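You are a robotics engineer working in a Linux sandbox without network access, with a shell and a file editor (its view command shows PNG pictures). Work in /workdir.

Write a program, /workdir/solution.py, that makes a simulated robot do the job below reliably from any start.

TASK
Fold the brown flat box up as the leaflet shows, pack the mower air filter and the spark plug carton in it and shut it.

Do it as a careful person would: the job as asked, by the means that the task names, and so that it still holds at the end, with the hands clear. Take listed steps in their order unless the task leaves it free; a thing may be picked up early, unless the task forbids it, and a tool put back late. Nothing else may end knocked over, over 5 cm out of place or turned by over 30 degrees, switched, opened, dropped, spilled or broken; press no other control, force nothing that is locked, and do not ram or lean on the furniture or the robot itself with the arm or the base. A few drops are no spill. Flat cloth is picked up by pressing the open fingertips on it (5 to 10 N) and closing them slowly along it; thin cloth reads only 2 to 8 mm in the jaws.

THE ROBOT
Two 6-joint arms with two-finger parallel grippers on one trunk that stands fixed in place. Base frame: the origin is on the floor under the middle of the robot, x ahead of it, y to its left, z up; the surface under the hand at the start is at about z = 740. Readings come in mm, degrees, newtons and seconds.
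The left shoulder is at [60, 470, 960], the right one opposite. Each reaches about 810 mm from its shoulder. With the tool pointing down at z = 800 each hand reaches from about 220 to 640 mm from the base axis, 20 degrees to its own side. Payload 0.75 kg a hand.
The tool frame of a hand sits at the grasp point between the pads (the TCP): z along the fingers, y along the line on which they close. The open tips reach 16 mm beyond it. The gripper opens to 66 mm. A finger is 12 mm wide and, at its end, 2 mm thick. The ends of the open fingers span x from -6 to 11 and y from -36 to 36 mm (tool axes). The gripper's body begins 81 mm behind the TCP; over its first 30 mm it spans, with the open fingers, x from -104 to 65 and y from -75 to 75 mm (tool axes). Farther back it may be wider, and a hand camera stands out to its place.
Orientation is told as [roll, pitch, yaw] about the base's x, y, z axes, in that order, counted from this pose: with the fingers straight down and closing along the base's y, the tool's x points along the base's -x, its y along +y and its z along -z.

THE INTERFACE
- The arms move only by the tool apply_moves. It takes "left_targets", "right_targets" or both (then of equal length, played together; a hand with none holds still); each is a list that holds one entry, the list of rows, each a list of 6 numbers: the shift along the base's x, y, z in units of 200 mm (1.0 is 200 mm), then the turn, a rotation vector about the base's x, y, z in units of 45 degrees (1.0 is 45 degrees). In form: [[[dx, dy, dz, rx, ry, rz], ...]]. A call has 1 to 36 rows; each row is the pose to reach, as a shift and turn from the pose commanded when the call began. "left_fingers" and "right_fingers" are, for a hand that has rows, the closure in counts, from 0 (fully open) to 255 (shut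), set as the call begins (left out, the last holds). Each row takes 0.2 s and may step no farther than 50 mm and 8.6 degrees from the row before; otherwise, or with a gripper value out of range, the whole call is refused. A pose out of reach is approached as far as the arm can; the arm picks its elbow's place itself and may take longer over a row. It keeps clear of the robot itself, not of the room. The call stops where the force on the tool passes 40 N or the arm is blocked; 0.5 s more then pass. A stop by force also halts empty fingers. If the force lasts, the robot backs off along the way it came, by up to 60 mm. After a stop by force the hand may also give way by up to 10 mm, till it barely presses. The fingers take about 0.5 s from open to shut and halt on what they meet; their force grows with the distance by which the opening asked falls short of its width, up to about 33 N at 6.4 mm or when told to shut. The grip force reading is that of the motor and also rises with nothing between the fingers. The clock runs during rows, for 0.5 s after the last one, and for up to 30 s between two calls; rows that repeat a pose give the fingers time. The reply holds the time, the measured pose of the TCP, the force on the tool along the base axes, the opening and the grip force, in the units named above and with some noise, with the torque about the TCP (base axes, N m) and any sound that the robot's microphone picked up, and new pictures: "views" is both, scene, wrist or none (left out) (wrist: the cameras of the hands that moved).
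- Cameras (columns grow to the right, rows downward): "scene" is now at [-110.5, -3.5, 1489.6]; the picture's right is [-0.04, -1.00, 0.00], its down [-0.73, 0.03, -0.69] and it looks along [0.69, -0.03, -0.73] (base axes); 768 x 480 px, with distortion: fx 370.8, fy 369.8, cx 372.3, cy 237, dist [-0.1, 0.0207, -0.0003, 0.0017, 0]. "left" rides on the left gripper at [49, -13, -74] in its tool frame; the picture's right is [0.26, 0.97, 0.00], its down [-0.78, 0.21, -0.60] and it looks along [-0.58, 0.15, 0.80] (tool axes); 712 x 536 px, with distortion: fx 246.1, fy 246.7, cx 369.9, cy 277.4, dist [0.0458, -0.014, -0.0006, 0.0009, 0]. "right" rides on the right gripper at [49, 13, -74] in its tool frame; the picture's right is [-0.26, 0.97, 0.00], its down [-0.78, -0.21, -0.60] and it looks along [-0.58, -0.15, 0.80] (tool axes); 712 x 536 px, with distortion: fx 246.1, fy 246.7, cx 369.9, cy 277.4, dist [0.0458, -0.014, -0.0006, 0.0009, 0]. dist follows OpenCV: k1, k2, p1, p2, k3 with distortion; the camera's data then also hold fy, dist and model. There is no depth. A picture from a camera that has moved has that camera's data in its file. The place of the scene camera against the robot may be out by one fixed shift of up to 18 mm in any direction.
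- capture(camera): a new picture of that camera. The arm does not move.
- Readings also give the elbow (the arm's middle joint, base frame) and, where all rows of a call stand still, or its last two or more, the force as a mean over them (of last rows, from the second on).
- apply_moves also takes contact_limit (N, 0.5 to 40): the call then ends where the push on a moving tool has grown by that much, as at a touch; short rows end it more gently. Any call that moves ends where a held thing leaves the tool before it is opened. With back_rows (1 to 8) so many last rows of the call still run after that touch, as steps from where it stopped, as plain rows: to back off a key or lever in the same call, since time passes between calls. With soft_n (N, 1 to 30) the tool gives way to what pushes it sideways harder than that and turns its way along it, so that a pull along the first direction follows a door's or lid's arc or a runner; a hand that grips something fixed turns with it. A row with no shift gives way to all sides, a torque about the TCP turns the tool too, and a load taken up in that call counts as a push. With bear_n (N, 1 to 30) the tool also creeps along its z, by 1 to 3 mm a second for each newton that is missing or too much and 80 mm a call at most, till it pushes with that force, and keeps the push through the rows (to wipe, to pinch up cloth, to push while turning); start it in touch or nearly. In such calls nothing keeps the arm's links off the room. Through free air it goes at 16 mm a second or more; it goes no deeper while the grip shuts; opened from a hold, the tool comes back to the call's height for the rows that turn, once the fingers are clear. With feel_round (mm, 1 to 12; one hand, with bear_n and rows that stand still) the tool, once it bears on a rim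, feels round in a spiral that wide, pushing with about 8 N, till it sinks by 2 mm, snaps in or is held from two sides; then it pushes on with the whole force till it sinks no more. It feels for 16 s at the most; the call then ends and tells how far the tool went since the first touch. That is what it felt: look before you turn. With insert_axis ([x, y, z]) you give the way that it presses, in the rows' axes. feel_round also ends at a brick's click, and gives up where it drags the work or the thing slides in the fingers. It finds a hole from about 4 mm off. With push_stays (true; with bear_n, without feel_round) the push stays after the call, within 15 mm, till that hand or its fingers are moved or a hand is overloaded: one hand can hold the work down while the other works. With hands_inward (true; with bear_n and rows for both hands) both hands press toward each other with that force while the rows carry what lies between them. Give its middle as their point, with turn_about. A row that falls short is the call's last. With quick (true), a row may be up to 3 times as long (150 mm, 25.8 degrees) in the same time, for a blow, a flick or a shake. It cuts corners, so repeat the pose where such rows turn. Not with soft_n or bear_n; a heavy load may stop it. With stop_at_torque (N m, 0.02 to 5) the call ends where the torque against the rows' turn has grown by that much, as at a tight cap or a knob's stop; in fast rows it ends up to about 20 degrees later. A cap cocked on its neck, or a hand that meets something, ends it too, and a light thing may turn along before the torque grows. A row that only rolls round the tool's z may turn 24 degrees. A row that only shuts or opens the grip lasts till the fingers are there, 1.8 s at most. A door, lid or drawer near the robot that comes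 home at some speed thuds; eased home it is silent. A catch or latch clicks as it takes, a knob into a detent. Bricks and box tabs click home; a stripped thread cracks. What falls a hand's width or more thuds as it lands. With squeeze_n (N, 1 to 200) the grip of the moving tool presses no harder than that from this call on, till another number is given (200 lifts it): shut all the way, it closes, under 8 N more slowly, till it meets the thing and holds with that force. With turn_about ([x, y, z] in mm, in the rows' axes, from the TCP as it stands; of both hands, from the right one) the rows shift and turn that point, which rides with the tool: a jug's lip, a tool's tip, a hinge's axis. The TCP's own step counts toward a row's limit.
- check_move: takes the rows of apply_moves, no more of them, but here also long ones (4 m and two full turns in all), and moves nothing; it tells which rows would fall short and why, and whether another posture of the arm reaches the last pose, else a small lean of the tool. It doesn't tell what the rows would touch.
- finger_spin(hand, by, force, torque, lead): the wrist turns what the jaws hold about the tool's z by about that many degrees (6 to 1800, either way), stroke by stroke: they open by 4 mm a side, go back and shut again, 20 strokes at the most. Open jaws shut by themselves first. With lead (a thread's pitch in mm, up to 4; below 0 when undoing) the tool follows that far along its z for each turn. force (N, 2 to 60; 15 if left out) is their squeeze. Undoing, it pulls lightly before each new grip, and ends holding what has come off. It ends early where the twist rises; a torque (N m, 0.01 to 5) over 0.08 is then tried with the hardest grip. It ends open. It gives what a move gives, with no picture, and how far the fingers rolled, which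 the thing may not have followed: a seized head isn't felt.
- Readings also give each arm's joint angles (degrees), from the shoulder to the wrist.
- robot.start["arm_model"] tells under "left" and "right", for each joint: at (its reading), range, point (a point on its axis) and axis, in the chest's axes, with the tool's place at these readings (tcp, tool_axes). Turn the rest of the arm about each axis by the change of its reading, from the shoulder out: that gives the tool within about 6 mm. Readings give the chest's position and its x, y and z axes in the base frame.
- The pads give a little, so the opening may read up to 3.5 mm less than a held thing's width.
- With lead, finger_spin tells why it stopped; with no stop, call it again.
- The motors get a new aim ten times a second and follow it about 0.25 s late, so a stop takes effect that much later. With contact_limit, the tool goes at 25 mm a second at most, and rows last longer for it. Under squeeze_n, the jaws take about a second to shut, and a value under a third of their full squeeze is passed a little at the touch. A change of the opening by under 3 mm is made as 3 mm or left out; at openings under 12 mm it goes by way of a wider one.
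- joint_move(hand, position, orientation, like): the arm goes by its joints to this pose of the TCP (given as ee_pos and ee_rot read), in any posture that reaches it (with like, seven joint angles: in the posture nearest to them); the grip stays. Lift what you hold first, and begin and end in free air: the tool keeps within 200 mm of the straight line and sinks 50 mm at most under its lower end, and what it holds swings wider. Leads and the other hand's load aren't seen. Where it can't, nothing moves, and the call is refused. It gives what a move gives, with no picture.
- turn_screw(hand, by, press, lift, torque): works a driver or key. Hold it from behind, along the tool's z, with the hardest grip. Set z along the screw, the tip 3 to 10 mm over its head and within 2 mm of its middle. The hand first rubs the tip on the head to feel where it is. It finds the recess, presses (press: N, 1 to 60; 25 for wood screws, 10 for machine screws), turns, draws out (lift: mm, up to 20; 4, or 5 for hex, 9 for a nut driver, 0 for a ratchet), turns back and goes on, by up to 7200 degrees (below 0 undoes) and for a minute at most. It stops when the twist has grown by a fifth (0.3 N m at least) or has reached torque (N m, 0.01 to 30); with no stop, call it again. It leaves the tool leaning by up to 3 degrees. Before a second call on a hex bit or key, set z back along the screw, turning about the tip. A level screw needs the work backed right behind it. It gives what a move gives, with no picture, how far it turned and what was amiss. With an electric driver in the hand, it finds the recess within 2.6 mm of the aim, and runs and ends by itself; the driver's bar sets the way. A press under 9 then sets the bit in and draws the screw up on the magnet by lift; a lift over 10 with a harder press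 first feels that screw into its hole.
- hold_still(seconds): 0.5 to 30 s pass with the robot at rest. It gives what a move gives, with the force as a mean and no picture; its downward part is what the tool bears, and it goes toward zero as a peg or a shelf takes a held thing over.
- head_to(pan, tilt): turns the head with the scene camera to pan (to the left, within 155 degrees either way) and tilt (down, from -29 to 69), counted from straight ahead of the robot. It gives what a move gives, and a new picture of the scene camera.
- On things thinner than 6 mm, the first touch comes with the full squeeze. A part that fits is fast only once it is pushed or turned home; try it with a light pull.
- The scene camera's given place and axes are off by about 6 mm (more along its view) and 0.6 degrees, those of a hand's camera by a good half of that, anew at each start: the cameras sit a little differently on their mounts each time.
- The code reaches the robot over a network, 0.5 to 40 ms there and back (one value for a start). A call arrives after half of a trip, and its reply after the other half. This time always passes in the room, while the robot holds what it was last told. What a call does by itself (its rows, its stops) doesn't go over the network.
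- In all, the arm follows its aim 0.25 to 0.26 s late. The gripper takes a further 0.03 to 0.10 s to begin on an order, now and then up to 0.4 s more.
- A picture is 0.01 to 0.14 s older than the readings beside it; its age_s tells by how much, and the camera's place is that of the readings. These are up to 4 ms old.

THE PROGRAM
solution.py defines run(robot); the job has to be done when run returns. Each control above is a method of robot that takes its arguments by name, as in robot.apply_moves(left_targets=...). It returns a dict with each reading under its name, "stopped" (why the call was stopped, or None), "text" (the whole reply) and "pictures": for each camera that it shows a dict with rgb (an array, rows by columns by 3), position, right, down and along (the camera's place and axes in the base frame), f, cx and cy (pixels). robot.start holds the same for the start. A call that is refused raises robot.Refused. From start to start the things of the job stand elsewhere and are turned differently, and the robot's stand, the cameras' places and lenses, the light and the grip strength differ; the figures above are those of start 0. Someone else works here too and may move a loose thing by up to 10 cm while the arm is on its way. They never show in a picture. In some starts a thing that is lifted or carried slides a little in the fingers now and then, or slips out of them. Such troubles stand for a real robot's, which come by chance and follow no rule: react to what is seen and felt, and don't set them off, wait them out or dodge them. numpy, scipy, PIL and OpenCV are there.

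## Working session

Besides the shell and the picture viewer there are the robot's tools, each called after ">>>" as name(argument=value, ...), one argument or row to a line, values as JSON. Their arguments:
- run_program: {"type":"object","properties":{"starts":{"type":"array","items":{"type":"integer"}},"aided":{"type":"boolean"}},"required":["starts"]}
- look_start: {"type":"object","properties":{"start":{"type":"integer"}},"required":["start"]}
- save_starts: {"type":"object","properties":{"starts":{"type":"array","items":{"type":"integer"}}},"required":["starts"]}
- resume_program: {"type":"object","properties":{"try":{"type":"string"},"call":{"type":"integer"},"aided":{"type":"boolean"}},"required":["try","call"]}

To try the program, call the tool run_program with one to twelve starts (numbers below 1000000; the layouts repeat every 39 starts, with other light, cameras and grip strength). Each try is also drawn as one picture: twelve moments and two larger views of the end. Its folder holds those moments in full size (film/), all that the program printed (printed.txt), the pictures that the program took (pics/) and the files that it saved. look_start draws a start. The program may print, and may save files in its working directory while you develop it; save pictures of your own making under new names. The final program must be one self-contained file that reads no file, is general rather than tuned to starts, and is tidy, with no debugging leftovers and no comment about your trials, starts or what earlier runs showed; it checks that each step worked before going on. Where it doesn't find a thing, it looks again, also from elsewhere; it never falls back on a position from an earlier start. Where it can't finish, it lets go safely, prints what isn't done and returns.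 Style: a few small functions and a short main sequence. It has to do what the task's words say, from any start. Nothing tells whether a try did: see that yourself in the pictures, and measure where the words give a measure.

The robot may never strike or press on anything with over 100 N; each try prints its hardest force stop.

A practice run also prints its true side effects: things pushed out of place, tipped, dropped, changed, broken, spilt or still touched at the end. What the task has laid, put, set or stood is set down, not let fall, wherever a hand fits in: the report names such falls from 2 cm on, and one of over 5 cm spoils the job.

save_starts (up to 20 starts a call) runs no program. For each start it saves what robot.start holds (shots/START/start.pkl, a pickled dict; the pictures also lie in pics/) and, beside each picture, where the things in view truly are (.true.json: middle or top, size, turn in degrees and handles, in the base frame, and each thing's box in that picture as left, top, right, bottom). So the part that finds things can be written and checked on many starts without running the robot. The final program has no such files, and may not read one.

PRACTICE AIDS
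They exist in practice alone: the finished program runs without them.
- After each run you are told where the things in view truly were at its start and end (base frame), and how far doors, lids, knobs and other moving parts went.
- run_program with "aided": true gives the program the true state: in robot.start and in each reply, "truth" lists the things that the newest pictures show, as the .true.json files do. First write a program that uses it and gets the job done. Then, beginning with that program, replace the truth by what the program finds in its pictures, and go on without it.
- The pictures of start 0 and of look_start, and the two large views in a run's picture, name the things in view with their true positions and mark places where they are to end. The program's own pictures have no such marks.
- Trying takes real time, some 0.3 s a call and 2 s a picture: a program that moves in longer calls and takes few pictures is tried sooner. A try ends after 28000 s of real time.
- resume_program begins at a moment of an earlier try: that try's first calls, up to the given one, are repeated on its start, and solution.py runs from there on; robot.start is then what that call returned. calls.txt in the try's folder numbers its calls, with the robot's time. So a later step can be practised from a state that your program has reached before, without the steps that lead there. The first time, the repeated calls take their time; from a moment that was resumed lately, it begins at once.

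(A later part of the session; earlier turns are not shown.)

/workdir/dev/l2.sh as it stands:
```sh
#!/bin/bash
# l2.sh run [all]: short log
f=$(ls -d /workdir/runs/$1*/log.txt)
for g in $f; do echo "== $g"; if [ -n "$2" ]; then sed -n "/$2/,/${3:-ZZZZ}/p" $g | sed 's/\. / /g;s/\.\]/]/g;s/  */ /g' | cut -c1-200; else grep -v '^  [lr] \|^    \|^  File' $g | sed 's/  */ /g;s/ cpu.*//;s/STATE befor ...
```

```bash
cd /workdir && cat src/b_vis.py
```

```text
# ---------------------------------------------------------------- seeing the box

DECK = (168.0, 900.0)  # x and z of the front edge of the robot's own deck


class View:
    """An undistorted picture with the robot's deck blacked out, and the camera's pose as it was read."""

    def __init__(self, camera, reply):
        picture = reply['pictures'][camera]
        self.name, self.reply = camera, reply
        self.matrix = np.array([[picture['f'], 0, picture['cx']],
                                [0, picture.get('fy', picture['f']), picture['cy']], [0, 0, 1]])
        rgb, dist = np.ascontiguousarray(picture['rgb']), np.array(picture.get('dist', np.zeros(5)), float)
        self.rgb = cv2.GaussianBlur(cv2.undistort(rgb, self.matrix, dist).astype(np.float32), (0, 0), 0.7)
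        axes = np.array([picture['right'], picture['down'], picture['along']], float).T
        self.pose = pose(Rotation.from_matrix(axes).as_matrix(), picture['position'])
        if self.pose[2, 3] > DECK[1]:
            everywhere = np.dstack(np.indices(rgb.shape[:2])[::-1])
            self.rgb[self.places(self.pose, everywhere, DECK[1])[..., 0] < DECK[0]] = 0

    def pixels(self, camera, points):
        """The pixels of points, which are given in the same frame as the camera's pose."""
        image = apply(inv(camera), points) @ self.matrix.T
        return image[..., :2] / np.maximum(image[..., 2:], 1.0)

    def places(self, camera, pixels, height):
        """The base x, y at which the rays through pixels come down to a height."""
        rays = np.insert(pixels, 2, 1, -1) @ inv(self.matrix).T @ camera[:3, :3].T
        return camera[:2, 3] + rays[..., :2] * (height - camera[2, 3]) / np.minimum(rays[..., 2:], -1e-3)

    def colours(self, pixels):
        pixels = pixels.astype(np.float32)
        return cv2.remap(self.rgb, pixels[..., 0], pixels[..., 1], cv2.INTER_LINEAR)

    def profiles(self, pixels, normals, offsets):
        """The colours along short lines across edges."""
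        lines = pixels[:, None] + normals[:, None] * np.asarray(offsets, float)[:, None]
        return self.colours(lines) if len(lines) else np.zeros((0, len(offsets), 3))

    def plan(self, camera, height, cell):
        """The picture as a plan of a level plane over the table, and the base x, y of each of its cells."""
        grid = np.stack(np.meshgrid(np.arange(60, 800, cell), np.arange(-520, 700, cell), indexing='ij'), -1)
        return self.colours(self.pixels(camera, np.dstack([grid, np.full(grid.shape[:2], height)]))), grid


def warmth(rgb):
    """Above zero on brown card, below zero on the blue table."""
    return (rgb[..., 0] - rgb[..., 2]) / (rgb.sum(-1) + 30)


def is_card(rgb):
    return rgb[..., 0] - rgb[..., 2] > np.clip(0.06 * rgb.sum(-1), 15, 32)


def is_table(rgb):
    return (warmth(rgb) < -0.02) & (rgb.sum(-1) > 110)


def inside(outline, points):
    """Which points lie inside a polygon."""
    a, b = outline, np.roll(outline, -1, 0)
    x, y = points[:, :1], points[:, 1:2]
    crossing = (a[:, 1] > y) != (b[:, 1] > y)
    cut = a[:, 0] + (y - a[:, 1]) * (b[:, 0] - a[:, 0]) / (b[:, 1] - a[:, 1] + 1e-12)
    return (crossing & (x < cut)).sum(1) % 2 == 1


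def first_hits(frames, eye, points):
    """For the rays from the eye through the points: the first panel met (-1: none) and how far past the point."""
    nearest, panel = np.full(len(points), np.inf), np.full(len(points), -1)
    lengths = np.linalg.norm(points - eye, axis=1)
    for index, (name, (_, _, _, outline)) in enumerate(PANELS.items()):
        back = inv(frames[name])
        origin = apply(back, eye)
        rays = apply(back, points) - origin
        for level in (0.0, CARD):
            share = (level - origin[2]) / (rays[:, 2] + 1e-12)
            past = (share - 1) * lengths
            hit = (share > 0) & (past < nearest) & inside(outline, origin[:2] + rays[:, :2] * share[:, None])
            nearest[hit], panel[hit] = past[hit], index
    return panel, nearest


def edge_samples(spacing=5.0):
    """Points along all panels' edges in the flat box: panel index, point, outward normal."""
    owners, points, normals = [], [], []
    for index, (_, _, _, outline) in enumerate(PANELS.values()):
        for a, b in zip(outline, np.roll(outline, -1, 0)):
            count = int(np.linalg.norm(b - a) / spacing)
            along = unit(b - a)
            for share in (np.arange(count) + 0.5) / max(count, 1):
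                owners.append(index)
                points.append([*(a + (b - a) * share), CARD / 2])
                normals.append([along[1], -along[0], 0])
    return np.array(owners), np.array(points), np.array(normals)


EDGE_OWNER, EDGE_POINT, EDGE_NORMAL = edge_samples()
Edges = namedtuple('Edges', 'owners flat pixels normals outer')


def folded(owners, flat, folds):
    """Where points of the flat box's panels lie when it is folded."""
    frames = panel_frames(folds)
    stack = np.array([frames[name] for name in PANELS])[owners]
    return np.einsum('nij,nj->ni', stack[:, :3, :3], flat) + stack[:, :3, 3]


def visible_edges(view, camera, folds):
    """The edge points that a camera (pose in the box's frame) sees: their panel, their place on the flat box,
    their pixel, their outward direction in the picture, and whether they belong to the box's outline."""
    points, eye, frames = folded(EDGE_OWNER, EDGE_POINT, folds), camera[:3, 3], panel_frames(folds)
    outward, face = (folded(EDGE_OWNER, EDGE_POINT + step, folds) - points for step in (EDGE_NORMAL, Z))
    along = np.cross(face, outward)
    across = unit(np.cross(along, points - eye))
    across *= np.sign((across * outward).sum(1, keepdims=True))
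    lift = np.sign((across * face).sum(1, keepdims=True)) * CARD / 2
    points = points + face * lift
    pixels, depth = view.pixels(camera, points), (points - eye) @ camera[:3, 2:3]
    normals = unit((view.pixels(camera, points + along) - pixels)[:, ::-1] * [1, -1] + 1e-9)
    normals *= np.sign(((view.pixels(camera, points + across) - pixels) * normals).sum(1, keepdims=True))
    margin = across * np.maximum(2.0, 2.5 * depth / view.matrix[0, 0])
    front, _ = first_hits(frames, eye, points - margin)
    behind, past = first_hits(frames, eye, points + margin)
    height, width = view.rgb.shape[:2]
    good = ((depth[:, 0] > 25) & (pixels > 3).all(1) & (pixels < [width - 4, height - 4]).all(1)
            & (front == EDGE_OWNER) & (behind != EDGE_OWNER) & (past > -2))
    return Edges(*(part[good] for part in (EDGE_OWNER, EDGE_POINT + Z * lift, pixels, normals, behind < 0)))


def peak(slope, best):
    """Sub-pixel place of each row's maximum near the column `best`."""
    rows, best = np.arange(len(best)), np.clip(best, 1, slope.shape[1] - 2)
    low, top, high = slope[rows, best - 1], slope[rows, best], slope[rows, best + 1]
    return best + np.clip(0.5 * (high - low) / np.maximum(2 * top - low - high, 1e-3), -1, 1)


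def find_outline(view, edges, reach):
    """How many pixels along each normal the card ends and the table begins (nan where that is not seen)."""
    offsets = np.arange(-reach - 5, reach + 6.0)
    rgb = view.profiles(edges.pixels, edges.normals, offsets)
    signal = rgb[..., 0] - rgb[..., 2]
    slope = signal[:, 4:-6] - signal[:, 6:-4]
    likely = is_card(rgb[:, 2:-8]) & is_table(rgb[:, 8:-2]) & (rgb[:, 10:].sum(-1) > 110)
    score = np.where(likely, slope / (1 + (offsets[5:-5] / reach) ** 2), 0)
    return np.where(score.max(1) > 4, peak(slope, score.argmax(1)) - reach, np.nan)


def support(view, edges, reach=0):
    """For each edge point and each pixel that it may lie off along its normal, up to `reach`:
    up to 1 where the picture shows an edge, -1 where it contradicts."""
    rgb = view.profiles(edges.pixels, edges.normals, np.arange(-reach - 3, reach + 4))
    warm, light, card, table = warmth(rgb), np.log(rgb.sum(-1) + 30), is_card(rgb), is_table(rgb)
    wrong = table[:, :-6] | np.where(edges.outer[:, None], card[:, 6:], table[:, 6:])
    step = np.abs(light[:, 2:-4] - light[:, 4:-2]) + 3 * np.abs(warm[:, 2:-4] - warm[:, 4:-2])
    return np.where(wrong, -1, np.tanh(step / 0.3) * (card[:, :-6] | card[:, 2:-4]))


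def search_box(view, camera, folds, cell=4.0, half=105):
    """Rough x, y and turn of a box that is folded like this, wherever it is in a picture; None if it is not there."""
    rgb, grid = view.plan(camera, TABLE + CARD, cell)
    evidence = np.pad((is_card(rgb) & (rgb.sum(-1) > 150)).astype(np.float32) - is_table(rgb), half)
    frames, eye, best = panel_frames(folds), camera[:3, 3] - [370, 120, TABLE], (0.4, None)
    for yaw in range(-180, 180, 3):
        shape = np.zeros((2 * half + 1,) * 2, np.uint8)
        for name, (_, _, _, outline) in PANELS.items():
            rays = apply(pose(turn(Z, yaw)) @ frames[name], np.pad(outline, ((0, 0), (0, 1)))) - eye
            corners = (eye - rays * eye[2] / rays[:, 2:])[:, 1::-1] / cell + half
            cv2.fillPoly(shape, [np.round(corners).astype(np.int32)], 1)
        stencil = 2.0 * shape - cv2.dilate(shape, np.ones((7, 7), np.uint8))
        score = cv2.matchTemplate(evidence, stencil.astype(np.float32), cv2.TM_CCORR) / shape.sum()
        if score.max() > best[0]:
            best = (score.max(), [*grid[np.unravel_index(score.argmax(), score.shape)], yaw])
    return best[1]


def finger_outline():
    """Points on the open fingertips' outline in the tool's frame, with the outline's direction and outer side."""
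    points = []
    for s in (1, -1):
        points += [([x, s * 33, 16], X, Z) for x in np.linspace(0.8, 6.8, 6)]
        for d in np.linspace(4, 28, 9):
            points.append(([-1.2 - 0.18 * d, s * 33, 16 - d], [-0.18, 0, -1], -X))
            points.append(([8.85 + 0.2 * d, s * (34 + 0.42 * d), 16 - d], [0.2, s * 0.42, -1], X + s * Y))
    return np.array(points, float).transpose(1, 0, 2)


def mount_shift(view):
    """How far a hand's camera sits from its nominal mount, from where it sees the open fingertips; None if unclear."""
    points, along, outward = finger_outline()
    mount, shift = inv(read_pose(view.reply, view.name)) @ view.pose, np.zeros(3)

    def pixels(shift, extra=0):
        return view.pixels(mount, points + extra - shift)

    for reach in (22, 14, 8, 4, 4):
        start = pixels(shift)
        normals = unit((pixels(shift, along) - start)[:, ::-1] * [1, -1])
        normals *= np.sign(((pixels(shift, outward) - start) * normals).sum(1, keepdims=True))
        light = view.profiles(start, normals, np.arange(-reach - 1, reach + 2)).sum(-1)
        slope = light[:, 2:] - light[:, :-2]
        best = (slope / (light[:, 1:-1] + 100)).argmax(1)
        target = start + normals * (peak(slope, best) - reach)[:, None]
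        fit = least_squares(lambda x: np.r_[((pixels(x) - target) * normals).sum(1), x / 6], shift, loss='soft_l1')
        shift = fit.x
    return shift if np.median(np.abs(fit.fun)) < 1.3 else None


class Belief:
    """A Kalman filter over what is only roughly known: the joints' zero errors, the cameras' mounts,
    the box's place on the table and the angles of its creases."""

    SURE = 1e-3
    SPREAD = {'left joints': [1.2] * 3 + [3.0] * 3, 'left mount': [3.0] * 3 + [0.25] * 3,
              'right joints': [1.2] * 3 + [3.0] * 3, 'right mount': [3.0] * 3 + [0.25] * 3,
              'scene mount': [12.0] * 3 + [0.6] * 3, 'jitter': [0.6] * 3 + [0.15] * 3, 'box': [20.0, 20.0, 4.0],
              **dict.fromkeys(CREASES, [SURE])}

    def __init__(self):
        ends = np.cumsum([len(spread) for spread in self.SPREAD.values()])
        self.at = {key: np.arange(end - len(spread), end) for (key, spread), end in zip(self.SPREAD.items(), ends)}
        self.forget()

    def forget(self):
        self.cov = np.diag(np.concatenate(list(self.SPREAD.values())) ** 2)
        self.x = np.zeros(len(self.cov))

    def __getitem__(self, key):
        values = self.x[self.at[key]]
        return values[0] if len(values) == 1 else values

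    def expect(self, key, value, spread):
        """Replaces what is known about a quantity."""
        at = self.at[key]
        self.x[at] = value
        self.cov[at, :] = self.cov[:, at] = 0
        self.cov[at, at] = np.square(spread)

    def loosen(self, key, spread):
        self.cov[self.at[key], self.at[key]] += np.square(spread)

    def box(self, x=None):
        return on_table(*(self.x if x is None else x)[self.at['box']])

    def folds(self, x=None):
        return {name: (self.x if x is None else x)[self.at[name][0]] for name in CREASES}

    def panel(self, name):
        """The motion from a panel's place in the flat box to its place in the room."""
        return self.box() @ panel_frames(self.folds())[name]

    def camera(self, view, x=None):
        """The true pose of the camera that took a picture."""
        x, name = self.x if x is None else x, view.name
        error = x[self.at[name + ' mount']] + x[self.at['jitter']] * (name != 'scene')
        error = pose(from_rotvec(error[3:]), error[:3])
        if name == 'scene':
            return view.pose @ error
        joints = read_joints(view.reply, name) + x[self.at[name + ' joints']]
        return forward(name, joints) @ error @ inv(read_pose(view.reply, name)) @ view.pose

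    def edges(self, view, x):
        return visible_edges(view, inv(self.box(x)) @ self.camera(view, x), self.folds(x))

    def slopes(self, view, x, edges, which):
        """How many pixels the edges move along their normals with some entries of the state x."""
        slopes = np.zeros((len(edges.pixels), len(x)))
        for i in which:
            near = x + np.eye(len(x))[i] * 0.01
            points = folded(edges.owners, edges.flat, self.folds(near))
            pixels = view.pixels(inv(self.box(near)) @ self.camera(view, near), points)
            slopes[:, i] = ((pixels - edges.pixels) * edges.normals).sum(1) / 0.01
        return slopes

    def suits(self, views):
        """Whether the pictures show the box as it is believed to be."""
        scores = np.concatenate([support(view, self.edges(view, self.x)) for view in views])
        return (scores > 0.4).sum() > max(50, 4 * (scores < 0).sum())

    def votes(self, view, x, shifts):
        """The support that a picture gives to the state x with the box moved by each of the shifts."""
        edges = self.edges(view, x)
        slopes = self.slopes(view, x, edges, self.at['box'])[:, self.at['box']]
        scores = gaussian_filter1d(support(view, edges, 60), 0.6 if view.name == 'scene' else 1.2)
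        columns = np.clip(shifts @ slopes.T + 60.5, 0, 120).astype(int)
        return scores[np.arange(len(scores)), columns].sum(1)

    def scan(self, views, choices, step, count):
        """Tries the given angles on some creases, with the box moved and turned by up to `count` steps each way,
        and expects what suits the pictures best."""
        shifts = np.array(list(itertools.product(range(-count, count + 1), repeat=3))) * [step, step, step / 4]
        which, tried = [self.at[name][0] for name in choices], []
        for angles in itertools.product(*choices.values()):
            x = self.x.copy()
            x[which] = angles
            merit = sum(self.votes(view, x, shifts) for view in views) - 0.2 * np.linalg.norm(shifts, axis=1)
            tried.append((merit.max() - 0.04 * np.abs(x - self.x).sum(), angles, shifts[merit.argmax()]))
        _, angles, shift = max(tried, key=lambda trial: trial[0])
        self.expect('box', self['box'] + shift, [1.5, 1.5, 0.5])
        for name, angle in zip(choices, angles):
            self.expect(name, angle, 2.5)

    def measure(self, view, x, reach):
        """For the outline's points that a picture shows within `reach` mm of where the state x puts them:
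        how many pixels off they are, how that changes with the state, and the reach in pixels."""
        edges = self.edges(view, x)
        distance = np.linalg.norm(self.box(x)[:3, 3] - self.camera(view, x)[:3, 3])
        reach = max(2, round(reach * view.matrix[0, 0] / distance))
        offsets = find_outline(view, edges, reach)
        slopes = self.slopes(view, x, edges, np.flatnonzero(np.diag(self.cov) > 2 * self.SURE ** 2))
        found = edges.outer & ~np.isnan(offsets)
        return offsets[found], slopes[found], np.full(found.sum(), reach)

    def update(self, views, reaches):
        """Fits the box's outline to pictures, looking ever less far for it."""
        self.expect('jitter', 0.0, self.SPREAD['jitter'])
        prior, x = inv(self.cov), self.x.copy()
        for reach in reaches:
            offsets, slopes, spans = map(np.concatenate, zip(*(self.measure(view, x, reach) for view in views)))
            step = np.zeros(len(x))
            for scale in spans / np.arange(1, 6)[:, None]:
                weight = 1 / (1 + ((offsets - slopes @ step) / scale) ** 2) ** 2 / (scale + 1) ** 2
                information = prior + slopes.T @ (slopes * weight[:, None])
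                step = np.linalg.solve(information, slopes.T @ (weight * offsets) + prior @ (self.x - x))
            x = x + step
        self.x, self.cov = x, inv(information)
```

View /workdir/runs/061_start19/film.png

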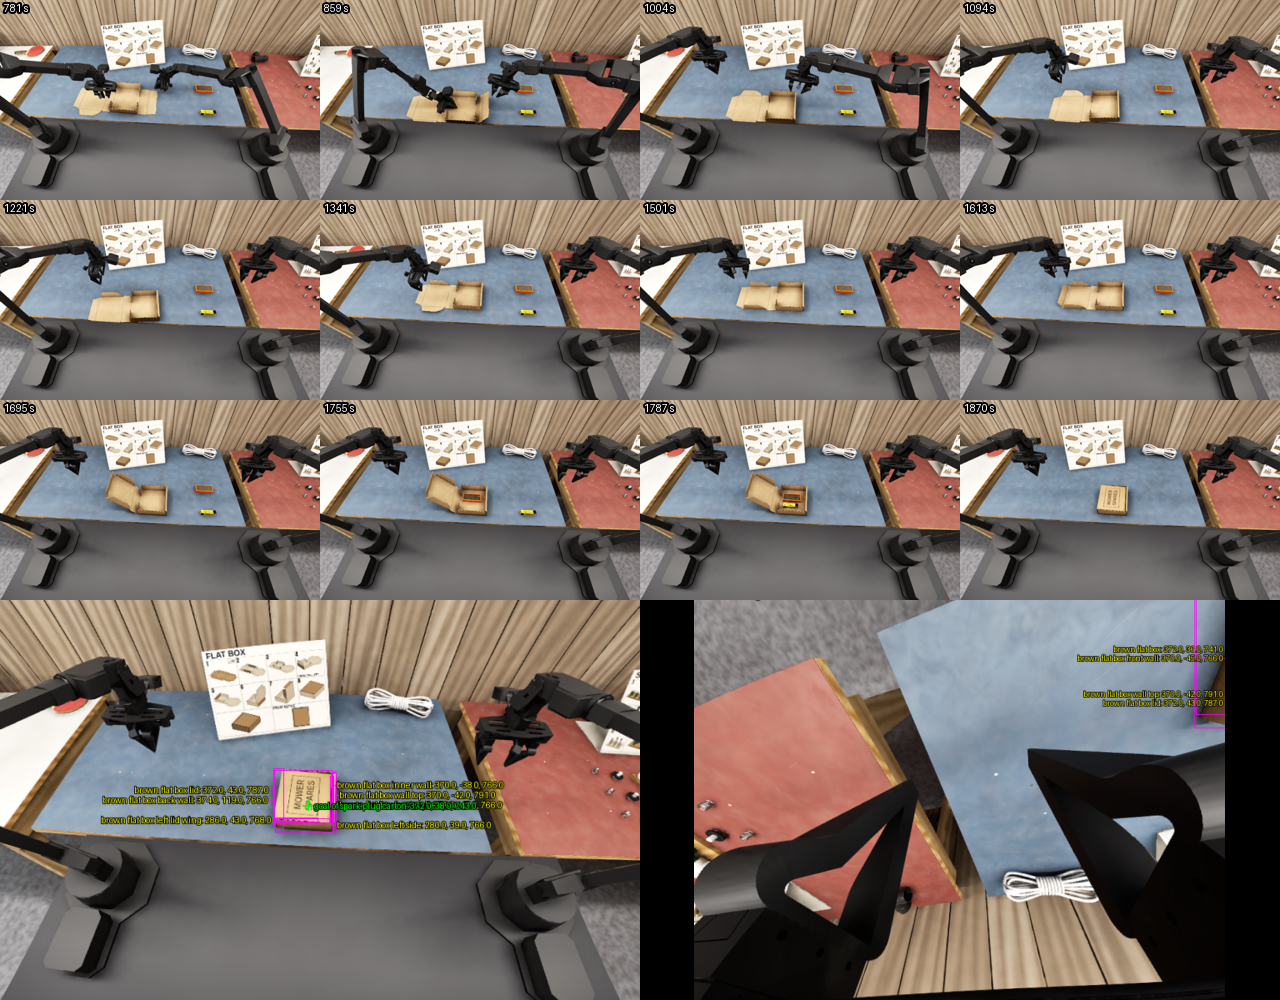

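```bash
cd /workdir && dev/l2.sh 061_start19 | head -90
```

```text
== /workdir/runs/061_start19/log.txt
RESUME (np.float64(0.25363697506734095), -392, '/workdir/runs/058_start19/state_392.pkl')
> roll_front call 392 clock 785.8
> slide_box 310 95 call 392 clock 785.8
LOOK [0, 1] ok 281/0 176/8 [309.9 94.3 -0.4] side+=81 front ear+=90 back ear+=90 side-=83 front ear-=90 back ear-=90 | TRUE B[314, 95, 742]-1
> raise_front call 402 clock 803.1
LOOK [2, 3] ok 313/1 205/6 [308.9 97.5 -0.4] front=51 | TRUE B[314, 98, 742]-1
> slide_box 310 95 call 422 clock 848.1
LOOK [4, 5] ok 276/2 186/10 [309.2 95.9 -0.4] | TRUE B[314, 97, 741]-1
> push_over call 430 clock 859.3
> seat_inner_wall call 446 clock 902.9
LOOK [6, 7] ok 306/0 175/1 [306.3 99.5 -0.7] front=88 rim=75 inner=55 | TRUE B[316, 100, 742]0 !!inner=100 !!side+=89
> slide_box 310 95 call 458 clock 930.8
LOOK [8, 9] ok 290/0 136/11 [311.5 98.1 0.3] | TRUE B[318, 98, 741]0 !!side+=89 !!inner=100
> push_over call 466 clock 946.0
HEARD click, click
> seat_inner_wall call 482 clock 989.6
LOOK [10, 11] ok 322/1 189/4 [315.9 101.5 1.2] rim=84 inner=94 side+=91 side-=87 | TRUE B[320, 102, 742]1
> crease_lid call 493 clock 1010.1
> slide_box 330 85 call 493 clock 1010.1
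LOOK [12, 13] ok 334/4 187/7 [330.5 86.9 0. ] | TRUE B[334, 87, 742]-1
> pinch wing+ 221 41.3 148.33333333333334 call 502 clock 1024.4
LOOK [14, 15] ok 332/3 242/3 [327.1 85.7 1.1] wing+=4 | TRUE B[331, 86, 742]1
> pinch wing+ 221 41.3 148.33333333333334 call 515 clock 1046.8
LOOK [16, 17] ok 363/4 237/5 [324. 84.6 2.4] wing+=4 | TRUE B[327, 84, 742]2
> pinch wing+ 221 41.3 148.33333333333334 call 529 clock 1070.3
LOOK [18, 19] ok 339/5 235/5 [322.7 85.1 3.9] wing+=13 | TRUE B[326, 85, 742]3
> pinch wing+ 221 41.3 148.33333333333334 call 543 clock 1093.7
STOP stopped in row 6 (left hand): the force on the tool passed its limit at 40 N (the readings are from after the stop); the commanded pose is now the mea
STOP stopped in row 3 (left hand): the held thing left the tool; the commanded pose is now the measured one
LOOK [20, 21] ok 308/8 210/6 [315. 88.8 5.3] wing+=28 | TRUE B[319, 88, 742]5
> pinch wing+ 221 41.3 148.33333333333334 call 562 clock 1126.1
LOOK [22, 23] ok 304/9 196/6 [306.8 86.5 5.2] wing+=42 | TRUE B[311, 86, 742]5
> pinch wing+ 221 41.3 148.33333333333334 call 581 clock 1158.0
LOOK [24, 25] ok 330/4 226/5 [316.5 87.9 5.4] wing+=65 | TRUE B[320, 88, 742]5
> pinch wing+ 221 41.3 148.33333333333334 call 600 clock 1190.1
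LOOK [26, 27] ok 332/3 249/4 [322.7 87. 5.9] wing+=81 | TRUE B[327, 86, 742]5
> pinch wing+ 221 41.3 153.33333333333334 call 619 clock 1221.1
LOOK [28, 29] ok 344/9 251/4 [328.8 85.5 6.5] wing+=89 | TRUE B[333, 85, 742]6
> slide_box 384.33741309109797 70 call 638 clock 1261.0
LOOK [30, 31] ok 389/4 189/3 [383.2 71.9 -0.3] side-=88 | TRUE B[387, 71, 742]-1
> pinch wing- 221 41.3 148.33333333333334 call 648 clock 1277.2
LOOK [32, 33] ok 399/2 355/2 [388.5 69.2 -1.3] wing-=12 | TRUE B[393, 69, 742]-2
> pinch wing- 221 41.3 148.33333333333334 call 661 clock 1300.1
LOOK [34, 35] ok 399/1 365/2 [399.9 68.9 -1.4] wing-=15 | TRUE B[404, 68, 742]-2
> pinch wing- 221 41.3 148.33333333333334 call 679 clock 1340.5
LOOK [36, 37] ok 418/8 382/3 [412. 68.7 0. ] wing-=31 | TRUE B[416, 68, 742]0
> pinch wing- 221 41.3 148.33333333333334 call 697 clock 1371.3
LOOK [38, 39] ok 419/7 371/2 [404. 70.5 1.2] wing-=70 | TRUE B[408, 69, 742]1
> pinch wing- 221 41.3 148.33333333333334 call 716 clock 1402.5
LOOK [40, 41] ok 444/4 380/2 [395.3 69.3 1.6] wing-=83 | TRUE B[400, 68, 742]1
> pinch wing- 221 41.3 153.33333333333334 call 735 clock 1433.9
LOOK [42, 43] ok 416/4 378/1 [391.4 67.8 1.4] rim=82 wing-=97 | TRUE B[396, 67, 741]1
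> pinch flap 0 40.8 105.0 call 754 clock 1473.6
LOOK [44, 45] ok 419/5 185/10 [392.6 58.7 1.4] flap=4 | TRUE B[397, 58, 742]1
> pinch flap 0 40.8 105.0 call 769 clock 1501.0
LOOK [46, 47] ok 426/4 182/7 [395.2 51.1 1.4] flap=6 | TRUE B[399, 50, 741]1 !!flap=15
> pinch flap 0 40.8 105.0 call 782 clock 1523.7
LOOK [48, 49] ok 452/1 180/7 [393.8 49.5 0.9] flap=44 | TRUE B[398, 48, 742]0 !!flap=37
> pinch flap 0 40.8 105.0 call 800 clock 1555.1
LOOK [50, 51] ok 436/1 186/9 [395.7 53.8 0.8] flap=56 | TRUE B[400, 52, 742]0
> pinch flap 0 40.8 105.0 call 818 clock 1584.8
LOOK [52, 53] ok 425/2 193/11 [396. 60.6 1.1] flap=62 | TRUE B[400, 59, 742]1
> raise_lid call 835 clock 1612.9
> slide_box 363.2738399103754 38 call 835 clock 1612.9
LOOK [54, 55] ok 422/1 186/6 [364.7 38.9 -0.5] | TRUE B[368, 38, 742]-1
> lift_lid call 845 clock 1630.3
LOOK [56, 57] ok 366/2 291/17 [366.9 39.6 -1. ] back=41 | TRUE B[371, 39, 741]-1
> pack call 869 clock 1695.1
ITEM [58] scene air filter (array([ 480.5, -284.1]), 90) | TRUE ([485.0, -287.0, 750.0], 90.0)
LOOK [59] ok 444/0 [367.2 40.4 -1.1] | TRUE B[371, 39, 741]-1
> carry air filter call 871 clock 1695.1
ITEM [60] right air filter (array([ 480.9, -288.1]), -90) | TRUE ([485.0, -287.0, 750.0], 90.0)
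STOP stopped in row 2 (right hand): the force on the tool passed its limit at 40 N (the readings are from after the stop); the commanded pose is now the me
ITEM [61] scene air filter (array([ 451.5, -323.9]), 94) | TRUE ([456.0, -327.0, 750.0], 93.0)
LOOK [62] ok 443/0 [367.3 40.3 -1. ] | TRUE B[371, 39, 741]-1
> carry air filter call 884 clock 1719.1
ITEM [63] right air filter (array([ 451.6, -327.1]), 93) | TRUE ([456.0, -327.0, 750.0], 93.0)
ITEM [64] scene air filter (array([389.3, 46.6]), 87) | TRUE ([394.0, 46.0, 753.0], 89.0)
ITEM [65] scene spark plug carton (array([ 304.3, -284. ]), 86) | TRUE ([306.0, -286.0, 751.0], 90.0)
LOOK [66] ok 439/0 [367.7 40.4 -0.8] | TRUE B[371, 39, 741]-1
> carry spark plug carton call 905 clock 1755.2
ITEM [67] right spark plug carton (array([ 301.9, -286.6]), 89) | TRUE ([306.0, -286.0, 751.0], 90.0)
ITEM [68] scene spark plug carton (array([339.1, 55.9]), 93) | TRUE ([335.0, 50.0, 754.0], 89.0)
ITEM [69] scene air filter (array([390.6, 45.8]), 90) | TRUE ([394.0, 46.0, 753.0], 89.0)
ITEM [70] scene spark plug carton (array([339. , 55.7]), -89) | TRUE ([335.0, 50.0, 754.0], 89.0)
> shut_lid call 921 clock 1786.7
LOOK [71] ok 436/0 [366.2 41.4 -1. ] back=43 | TRUE B[371, 39, 741]-1
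> tip_lid call 922 clock 1786.7
LOOK [72, 73] ok 283/4 108/1 [366.2 36.6 -1.3] rim=89 inner=90 back=90 lid=59 flap=51 | TRUE B[371, 37, 741]-1 !!flap=58
```

```bash
cd /workdir && dev/l2.sh 061_start19 'before pack' 'before shut_lid' | head -70
```

```text
== /workdir/runs/061_start19/log.txt
STATE before pack call 869 clock 1695.1 real 1318
ITEM [58] scene air filter (array([ 480.5, -284.1]), 90) | TRUE ([485.0, -287.0, 750.0], 90.0)
LOOK [59] ok 444/0 [367.2 40.4 -1.1] | TRUE B[371, 39, 741]-1 cpu 0.1
STATE before carry air filter call 871 clock 1695.1 real 1319
 r [ 153 -319 94] [ 87 -320 94] e [ 1 0 -2] P 0 F [-8 -2 0] w 65.7 t 1700 
ITEM [60] right air filter (array([ 480.9, -288.1]), -90) | TRUE ([485.0, -287.0, 750.0], 90.0)
 r [ 153 -322 35] [ 88 -324 35] e [1 0 1] P 0 F [1 2 4] w 65.7 t 1703 F[454, -331, 750]90
STOP stopped in row 2 (right hand): the force on the tool passed its limit at 40 N (the readings are from after the stop); the commanded pose is now the me
 r [ 158 -320 22] [ 92 -321 21] e [0 0 0] P 0 F [-3 -0 5] w 65.7 t 1706 F[460, -327, 750]89
 r [ 149 -318 21] [ 101 -319 20] e [ 5 4 14] P 0 F [-3 -1 24] w 47.5 t 1708 F[468, -325, 750]89
 r [ 157 -316 22] [ 91 -317 21] e [ 4 6 16] P 0 F [-3 1 2] w 65.9 t 1712 F[460, -323, 750]92
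 r [ 156 -319 109] [ 90 -321 109] e [ 4 3 -1] P 0 F [-1 -1 -4] w 65.9 t 1714 F[456, -327, 750]93
 r [ -10 -469 255] [ -13 -403 253] e [11 5 10] P 0 F [6 1 0] w 65.9 t 1719 
ITEM [61] scene air filter (array([ 451.5, -323.9]), 94) | TRUE ([456.0, -327.0, 750.0], 93.0)
LOOK [62] ok 443/0 [367.3 40.3 -1 ] | TRUE B[371, 39, 741]-1 cpu 0.1
STATE before carry air filter call 884 clock 1719.1 real 1344
 r [ 113 -359 88] [ 47 -364 91] e [-10 -2 -7] P 0 F [-6 -2 1] w 65.9 t 1724 
ITEM [63] right air filter (array([ 451.6, -327.1]), 93) | TRUE ([456.0, -327.0, 750.0], 93.0)
 r [ 125 -360 34] [ 59 -366 34] e [ 1 -0 0] P 0 F [-6 -0 2] w 65.9 t 1728 
 r [ 122 -361 5] [ 57 -367 5] e [-1 -1 -1] P 0 F [3 0 3] w 65.9 t 1730 
 r [ 115 -362 5] [ 63 -366 5] e [-1 -1 -1] P 0 F [-2 -0 2] w 51.9 t 1731 F[454, -327, 750]93
 r [ 114 -361 39] [ 63 -365 39] e [-2 0 -1] P 0 F [-1 0 -5] w 51.5 g 9 t 1734 F[453, -325, 784]93
 r [47 8 72] [-5 8 72] e [-1 -0 -1] P 0 F [ 4 5 -3] w 51.5 g 8 t 1743 F[393, 46, 816]89
 r [47 7 10] [-5 7 10] e [-1 -1 1] P 0 F [-2 -2 2] w 51.5 g 8 t 1746 F[394, 46, 754]89t1
 r [47 7 9] [-4 7 9] e [-1 -1 0] P 2 F [-5 -5 2] w 51.5 g 9 t 1747 F[393, 46, 754]89t1
 r [54 7 8] [-12 6 8] e [-1 -2 -1] P 0 F [ -8 -10 1] w 65.9 t 1748 F[394, 46, 753]89
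 r [ 57 8 110] [ -9 8 109] e [ 2 0 -0] P 0 F [ 0 -0 -4] w 65.9 t 1750 
 r [ -22 -472 249] [ -23 -406 249] e [0 2 5] P 0 F [6 1 2] w 65.9 t 1755 
ITEM [64] scene air filter (array([389.3, 46.6]), 87) | TRUE ([394.0, 46.0, 753.0], 89.0)
ITEM [65] scene spark plug carton (array([ 304.3, -284 ]), 86) | TRUE ([306.0, -286.0, 751.0], 90.0)
LOOK [66] ok 439/0 [367.7 40.4 -0.8] | TRUE B[371, 39, 741]-1 cpu 0.1
STATE before carry spark plug carton call 905 clock 1755.2 real 1383
 r [ -41 -328 92] [ -86 -325 93] e [-5 -4 -3] P 0 F [1 0 3] w 45.6 t 1760 
ITEM [67] right spark plug carton (array([ 301.9, -286.6]), 89) | TRUE ([306.0, -286.0, 751.0], 90.0)
 r [ -39 -326 35] [ -85 -326 35] e [-1 -1 1] P 0 F [2 0 2] w 45.6 t 1763 
 r [ -39 -326 5] [ -84 -326 6] e [-1 -1 -1] P 0 F [ 0 -1 3] w 45.6 t 1765 
 r [ -46 -328 5] [ -77 -328 5] e [-0 -3 -1] P 0 F [-1 -0 1] w 30.7 t 1766 
 r [ -50 -325 43] [ -71 -325 43] e [ 1 -0 3] P 0 F [-2 -0 -5] w 21.4 g 7 t 1769 C[306, -283, 789]88t1
 r [-26 10 73] [-48 10 73] e [1 1 0] P 0 F [-5 -9 1] w 21.4 g 8 t 1775 C[336, 51, 819]89t1
 r [-28 9 9] [-49 8 9] e [-0 0 -0] P 0 F [ 0 -2 2] w 21.4 g 8 t 1777 C[334, 50, 755]89t1
 r [-27 9 9] [-49 9 9] e [-0 1 -0] P 2 F [1 2 3] w 21.4 g 8 t 1778 C[335, 50, 755]89t1
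 r [-19 8 8] [-58 7 8] e [-1 -0 -1] P 0 F [-3 -5 1] w 38.4 t 1779 C[335, 50, 754]89
 r [-19 10 110] [-57 10 110] e [ 0 2 -0] P 0 F [-1 -2 -4] w 38.4 t 1782 
 r [ -23 -459 248] [ -23 -421 248] e [2 1 4] P 0 F [6 2 1] w 38.4 t 1787 
ITEM [68] scene spark plug carton (array([339.1, 55.9]), 93) | TRUE ([335.0, 50.0, 754.0], 89.0)
ITEM [69] scene air filter (array([390.6, 45.8]), 90) | TRUE ([394.0, 46.0, 753.0], 89.0)
ITEM [70] scene spark plug carton (array([339 , 55.7]), -89) | TRUE ([335.0, 50.0, 754.0], 89.0)
STATE before shut_lid call 921 clock 1786.7 real 1415
```

```bash
cd /workdir && dev/l2.sh 061_start19 'call 502 ' 'call 600 ' | cut -c1-150
```

```text
== /workdir/runs/061_start19/log.txt
STATE before pinch wing+ 221 41.3 148.33333333333334 call 502 clock 1024.4 real 347
 l [ 78 220 35] [140 220 33] e [ 3 -1 2] P 0 F [ 0 -1 2] w 61.9 t 1028 
 l [ 76 221 10] [138 221 7] e [1 0 1] P 0 F [ 2 -1 3] w 61.9 t 1030 
 l [ 76 220 4] [137 220 1] e [ 0 -0 1] P 0 F [-1 1 10] w 61.7 t 1031 
 l [ 76 220 3] [137 220 1] e [ 1 -0 1] P 24 F [ 1 -1 24] w 61.2 t 1033 
 l [ 78 221 4] [130 220 2] e [ 2 -0 1] P 24 F [10 -3 16] w 51.2 g 13 t 1034 B[335, 87, 742]-1 wing+=0.8
 l [ 78 221 4] [116 222 16] e [ 0 1 -1] P 24 F [-4 0 27] w 39.3 t 1036 B[334, 87, 742]0 wing+=3.9
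 l [ 78 221 4] [118 222 18] e [3 1 1] P 7 F [ 2 1 12] w 42.0 t 1041 
 l [ 72 220 4] [135 220 21] e [-3 -1 1] P 7 F [-5 1 9] w 65.8 t 1043 B[331, 85, 742]1 back ear+=88.8
 l [ 83 221 24] [146 221 41] e [-2 -0 0] P 0 F [-1 -0 -5] w 65.9 t 1044 B[331, 86, 742]1
 l [ 38 220 175] [104 220 175] e [ 1 -1 5] P 0 F [ 4 -2 -2] w 65.9 t 1047 
LOOK [14, 15] ok 332/3 242/3 [327.1 85.7 1.1] wing+=4 | TRUE B[331, 86, 742]1 cpu 1.6
STATE before pinch wing+ 221 41.3 148.33333333333334 call 515 clock 1046.8 real 379
 l [ 76 221 35] [138 221 32] e [ 0 -0 2] P 0 F [ 2 -0 3] w 62.0 t 1051 
 l [ 75 222 8] [137 222 5] e [ 0 1 -1] P 0 F [ 1 -0 -3] w 62.0 t 1054 
 l [ 76 221 4] [138 222 1] e [1 0 1] P 0 F [-3 2 8] w 61.7 t 1055 
 l [ 76 221 3] [138 222 1] e [1 0 1] P 24 F [ 2 -1 23] w 61.5 t 1056 
 l [ 78 221 4] [129 222 1] e [2 1 1] P 24 F [ 8 -2 14] w 50.8 g 9 t 1058 B[332, 86, 742]0
 l [ 80 222 4] [119 222 17] e [ 3 1 -1] P 24 F [-4 1 32] w 40.7 t 1060 B[330, 86, 742]1 wing+=6.6
 l [ 79 221 4] [118 221 18] e [4 0 1] P 7 F [-1 1 12] w 41.4 t 1065 B[329, 85, 742]1
 l [ 75 221 4] [139 221 21] e [-3 -1 1] P 7 F [-3 0 5] w 65.9 t 1066 B[327, 84, 742]2
 l [ 85 220 27] [149 220 44] e [-0 -1 3] P 0 F [-1 -1 -5] w 65.9 t 1068 
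 l [ 40 220 175] [106 220 176] e [ 3 -1 6] P 0 F [ 7 -3 -1] w 65.9 t 1070 
LOOK [16, 17] ok 363/4 237/5 [324 84.6 2.4] wing+=4 | TRUE B[327, 84, 742]2 cpu 1.7
STATE before pinch wing+ 221 41.3 148.33333333333334 call 529 clock 1070.3 real 408
 l [ 73 221 33] [135 222 30] e [-2 0 0] P 0 F [ 1 -0 3] w 62.0 t 1075 
 l [ 76 220 8] [138 220 5] e [ 1 -1 -0] P 0 F [-3 2 2] w 62.0 t 1077 
 l [ 77 220 4] [139 220 1] e [ 2 -1 1] P 0 F [-3 2 3] w 61.9 t 1078 
 l [ 78 220 3] [140 220 1] e [ 3 -1 1] P 24 F [ 6 -3 22] w 61.7 t 1080 
 l [ 78 220 3] [127 220 1] e [ 1 -1 1] P 24 F [ 7 -3 14] w 49.0 g 4 t 1081 B[328, 84, 742]2
 l [ 82 220 4] [122 220 18] e [ 6 -1 1] P 24 F [ 4 -2 22] w 41.7 g 7 t 1083 B[327, 84, 742]2 wing+=30.5
 l [ 82 219 4] [120 219 18] e [ 6 -2 1] P 7 F [-0 0 6] w 39.8 t 1088 B[323, 84, 742]2 wing+=13.4
 l [ 79 222 4] [143 222 21] e [-2 -1 1] P 7 F [-3 1 5] w 65.7 t 1090 B[326, 84, 742]3
 l [ 86 221 27] [149 221 44] e [ 1 -0 3] P 0 F [-1 0 -5] w 65.7 t 1091 B[326, 85, 742]3
 l [ 39 221 176] [105 221 176] e [2 0 6] P 0 F [ 7 -4 -2] w 65.7 t 1094 
LOOK [18, 19] ok 339/5 235/5 [322.7 85.1 3.9] wing+=13 | TRUE B[326, 85, 742]3 cpu 1.7
STATE before pinch wing+ 221 41.3 148.33333333333334 call 543 clock 1093.7 real 434
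 l [ 69 221 32] [134 221 31] e [-2 0 -1] P 0 F [ 0 -1 3] w 65.7 t 1098 
 l [ 69 220 9] [135 220 8] e [-1 -1 0] P 0 F [ 0 -1 3] w 65.7 t 1100 
 l [ 71 220 4] [136 220 3] e [ 0 -1 1] P 0 F [-0 -2 5] w 65.7 t 1101 
 l [ 71 220 3] [136 220 3] e [ 0 -1 1] P 21 F [ 5 -3 20] w 65.2 t 1102 
 l [ 72 220 4] [126 220 3] e [ 0 -1 1] P 21 F [ 6 -3 8] w 53.9 g 8 t 1104 B[327, 85, 742]3
 l [ 76 220 4] [121 220 14] e [ 4 -0 1] P 21 F [-1 2 34] w 46.5 g 8 t 1105 B[326, 85, 742]4 wing+=30.9
 l [ 76 219 4] [111 219 20] e [ 4 -1 0] P 21 F [ 7 -1 10] w 38.4 g 7 t 1108 B[320, 84, 742]5 wing+=36.3
 l [ 75 219 4] [105 219 27] e [ 6 -2 2] P 21 F [ 8 2 19] w 37.8 g 12 t 1109 wing+=49.3
STOP stopped in row 6 (left hand): the force on the tool passed its limit at 40 N (the readings are from after the stop); the commanded pose is now th
 l [ 74 220 4] [ 99 220 33] e [0 0 0] P 0 F [-0 1 -1] w 38.2 g 13 t 1112 B[319, 84, 742]4 wing+=60.1
STOP stopped in row 3 (left hand): the held thing left the tool; the commanded pose is now the measured one
 l [ 73 221 5] [ 92 221 26] e [ 0 0 -4] P 7 F [ 2 -1 -0] w 28.0 t 1117 B[319, 85, 742]5 lid=-0.9 flap=0.6 wing+=29.7
 l [ 73 220 4] [105 220 29] e [ 0 -1 0] P 7 F [-4 -0 8] w 40.2 t 1119 B[317, 84, 742]4 lid=0.0
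 l [ 75 222 5] [126 222 31] e [-1 0 1] P 7 F [-3 1 4] w 57.1 t 1120 B[319, 86, 742]5
 l [ 75 225 4] [138 226 21] e [-4 3 0] P 7 F [-4 1 5] w 65.8 t 1122 B[319, 88, 742]5 wing+=28.2
 l [ 80 224 26] [144 223 43] e [-0 2 3] P 0 F [ 1 -1 -4] w 65.9 t 1124 
 l [ 41 220 176] [107 220 177] e [ 4 -1 6] P 0 F [ 6 -3 -2] w 65.9 t 1126 
LOOK [20, 21] ok 308/8 210/6 [315 88.8 5.3] wing+=28 | TRUE B[319, 88, 742]5 cpu 1.6
STATE before pinch wing+ 221 41.3 148.33333333333334 call 562 clock 1126.1 real 484
 l [ 63 222 33] [129 223 31] e [-3 1 -0] P 0 F [ 0 -0 2] w 65.9 t 1130 
 l [ 66 221 9] [132 220 8] e [-0 -0 0] P 0 F [2 0 2] w 65.9 t 1132 
 l [ 65 221 4] [131 221 2] e [-2 0 0] P 0 F [-1 0 9] w 65.9 t 1133 
 l [ 65 221 3] [131 221 2] e [-2 0 0] P 21 F [ 4 -2 23] w 65.9 t 1135 
 l [ 66 222 3] [121 221 2] e [-1 0 0] P 21 F [ 2 -1 14] w 54.5 g 10 t 1136 wing+=29.0
 l [ 71 222 4] [115 222 13] e [2 1 0] P 21 F [-4 3 35] w 45.6 g 4 t 1138 B[318, 88, 742]5 wing+=48.6
 l [ 73 221 4] [106 222 19] e [ 4 0 -1] P 21 F [-6 6 24] w 35.8 t 1140 B[316, 87, 742]7 wing+=56.9
 l [ 74 220 4] [ 99 221 24] e [ 8 -1 1] P 21 F [ 5 5 24] w 32.3 g 11 t 1141 B[315, 86, 742]7 wing+=68.3
 l [ 73 220 4] [ 94 221 28] e [ 8 -1 2] P 21 F [ 5 4 26] w 31.6 g 12 t 1143 wing+=79.5
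 l [ 73 220 5] [ 94 221 28] e [ 8 -1 2] P 21 F [ 3 5 31] w 30.9 g 17 t 1144 wing+=80.1
 l [ 74 219 12] [ 89 220 29] e [ 6 -1 6] P 7 F [ 3 3 10] w 23.0 g 6 t 1149 B[315, 86, 742]6 wing+=88.5
 l [ 71 218 5] [101 218 28] e [-1 -2 1] P 7 F [-6 2 5] w 37.7 t 1151 B[309, 85, 742]6 wing+=50.5
 l [ 80 217 6] [130 217 31] e [ 3 -1 2] P 7 F [-5 3 7] w 56.6 t 1152 B[311, 86, 742]5 wing+=42.7
 l [ 78 219 4] [142 219 21] e [-3 2 1] P 7 F [-4 3 6] w 65.7 t 1154 wing+=41.0
 l [ 76 221 27] [140 221 43] e [-0 -0 3] P 0 F [-0 1 -4] w 65.5 t 1156 
 l [ 41 221 176] [107 221 177] e [ 4 -0 7] P 0 F [ 5 -3 -1] w 65.5 t 1158 
LOOK [22, 23] ok 304/9 196/6 [306.8 86.5 5.2] wing+=42 | TRUE B[311, 86, 742]5 cpu 1.9
STATE before pinch wing+ 221 41.3 148.33333333333334 call 581 clock 1158.0 real 530
 l [ 58 222 32] [124 222 31] e [-3 1 -0] P 0 F [ 0 -2 4] w 65.5 t 1162 
 l [ 63 220 9] [128 220 8] e [ 1 -1 0] P 0 F [-4 2 3] w 65.5 t 1165 
 l [ 64 219 4] [129 219 3] e [ 2 -2 1] P 0 F [-2 2 3] w 65.5 t 1166 
 l [ 64 219 3] [129 220 3] e [ 2 -1 1] P 21 F [ 3 -3 17] w 65.2 t 1168 
 l [ 64 219 3] [116 219 3] e [ 0 -1 1] P 21 F [ 2 -4 15] w 51.8 t 1169 wing+=41.7
 l [ 64 219 4] [105 219 12] e [ 1 -1 0] P 21 F [-3 -1 25] w 41.9 g 3 t 1171 wing+=70.7
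 l [ 66 219 4] [ 96 219 18] e [ 3 -2 -0] P 21 F [-6 -0 15] w 33.0 t 1173 B[314, 87, 742]5 wing+=94.7
 l [ 69 219 4] [ 89 219 19] e [ 7 -2 -2] P 21 F [-1 2 24] w 25.1 t 1175 B[313, 86, 742]6 wing+=104.3
 l [ 70 219 4] [ 86 219 19] e [ 8 -2 -1] P 21 F [-4 5 29] w 22.4 t 1177 wing+=112.0
 l [ 69 219 4] [ 86 219 20] e [ 8 -2 -0] P 7 F [6 1 9] w 22.7 t 1182 
 l [ 74 216 4] [104 216 25] e [ 5 -5 0] P 7 F [-7 1 10] w 36.5 t 1183 B[315, 84, 742]5 wing+=82.6
 l [ 81 216 4] [132 216 29] e [ 4 -4 1] P 7 F [-6 2 10] w 56.6 t 1184 B[318, 85, 742]5 wing+=64.4
 l [ 84 219 4] [147 219 21] e [-1 -0 1] P 7 F [-4 2 4] w 65.9 t 1186 B[320, 87, 742]5
 l [ 72 221 26] [136 220 43] e [ 1 -0 3] P 0 F [-0 0 -5] w 65.9 t 1188 B[320, 88, 742]5
 l [ 39 220 175] [105 221 176] e [ 2 -1 5] P 0 F [ 5 -2 -2] w 65.9 t 1190 
LOOK [24, 25] ok 330/4 226/5 [316.5 87.9 5.4] wing+=65 | TRUE B[320, 88, 742]5 cpu 1.8
STATE before pinch wing+ 221 41.3 148.33333333333334 call 600 clock 1190.1 real 578
```

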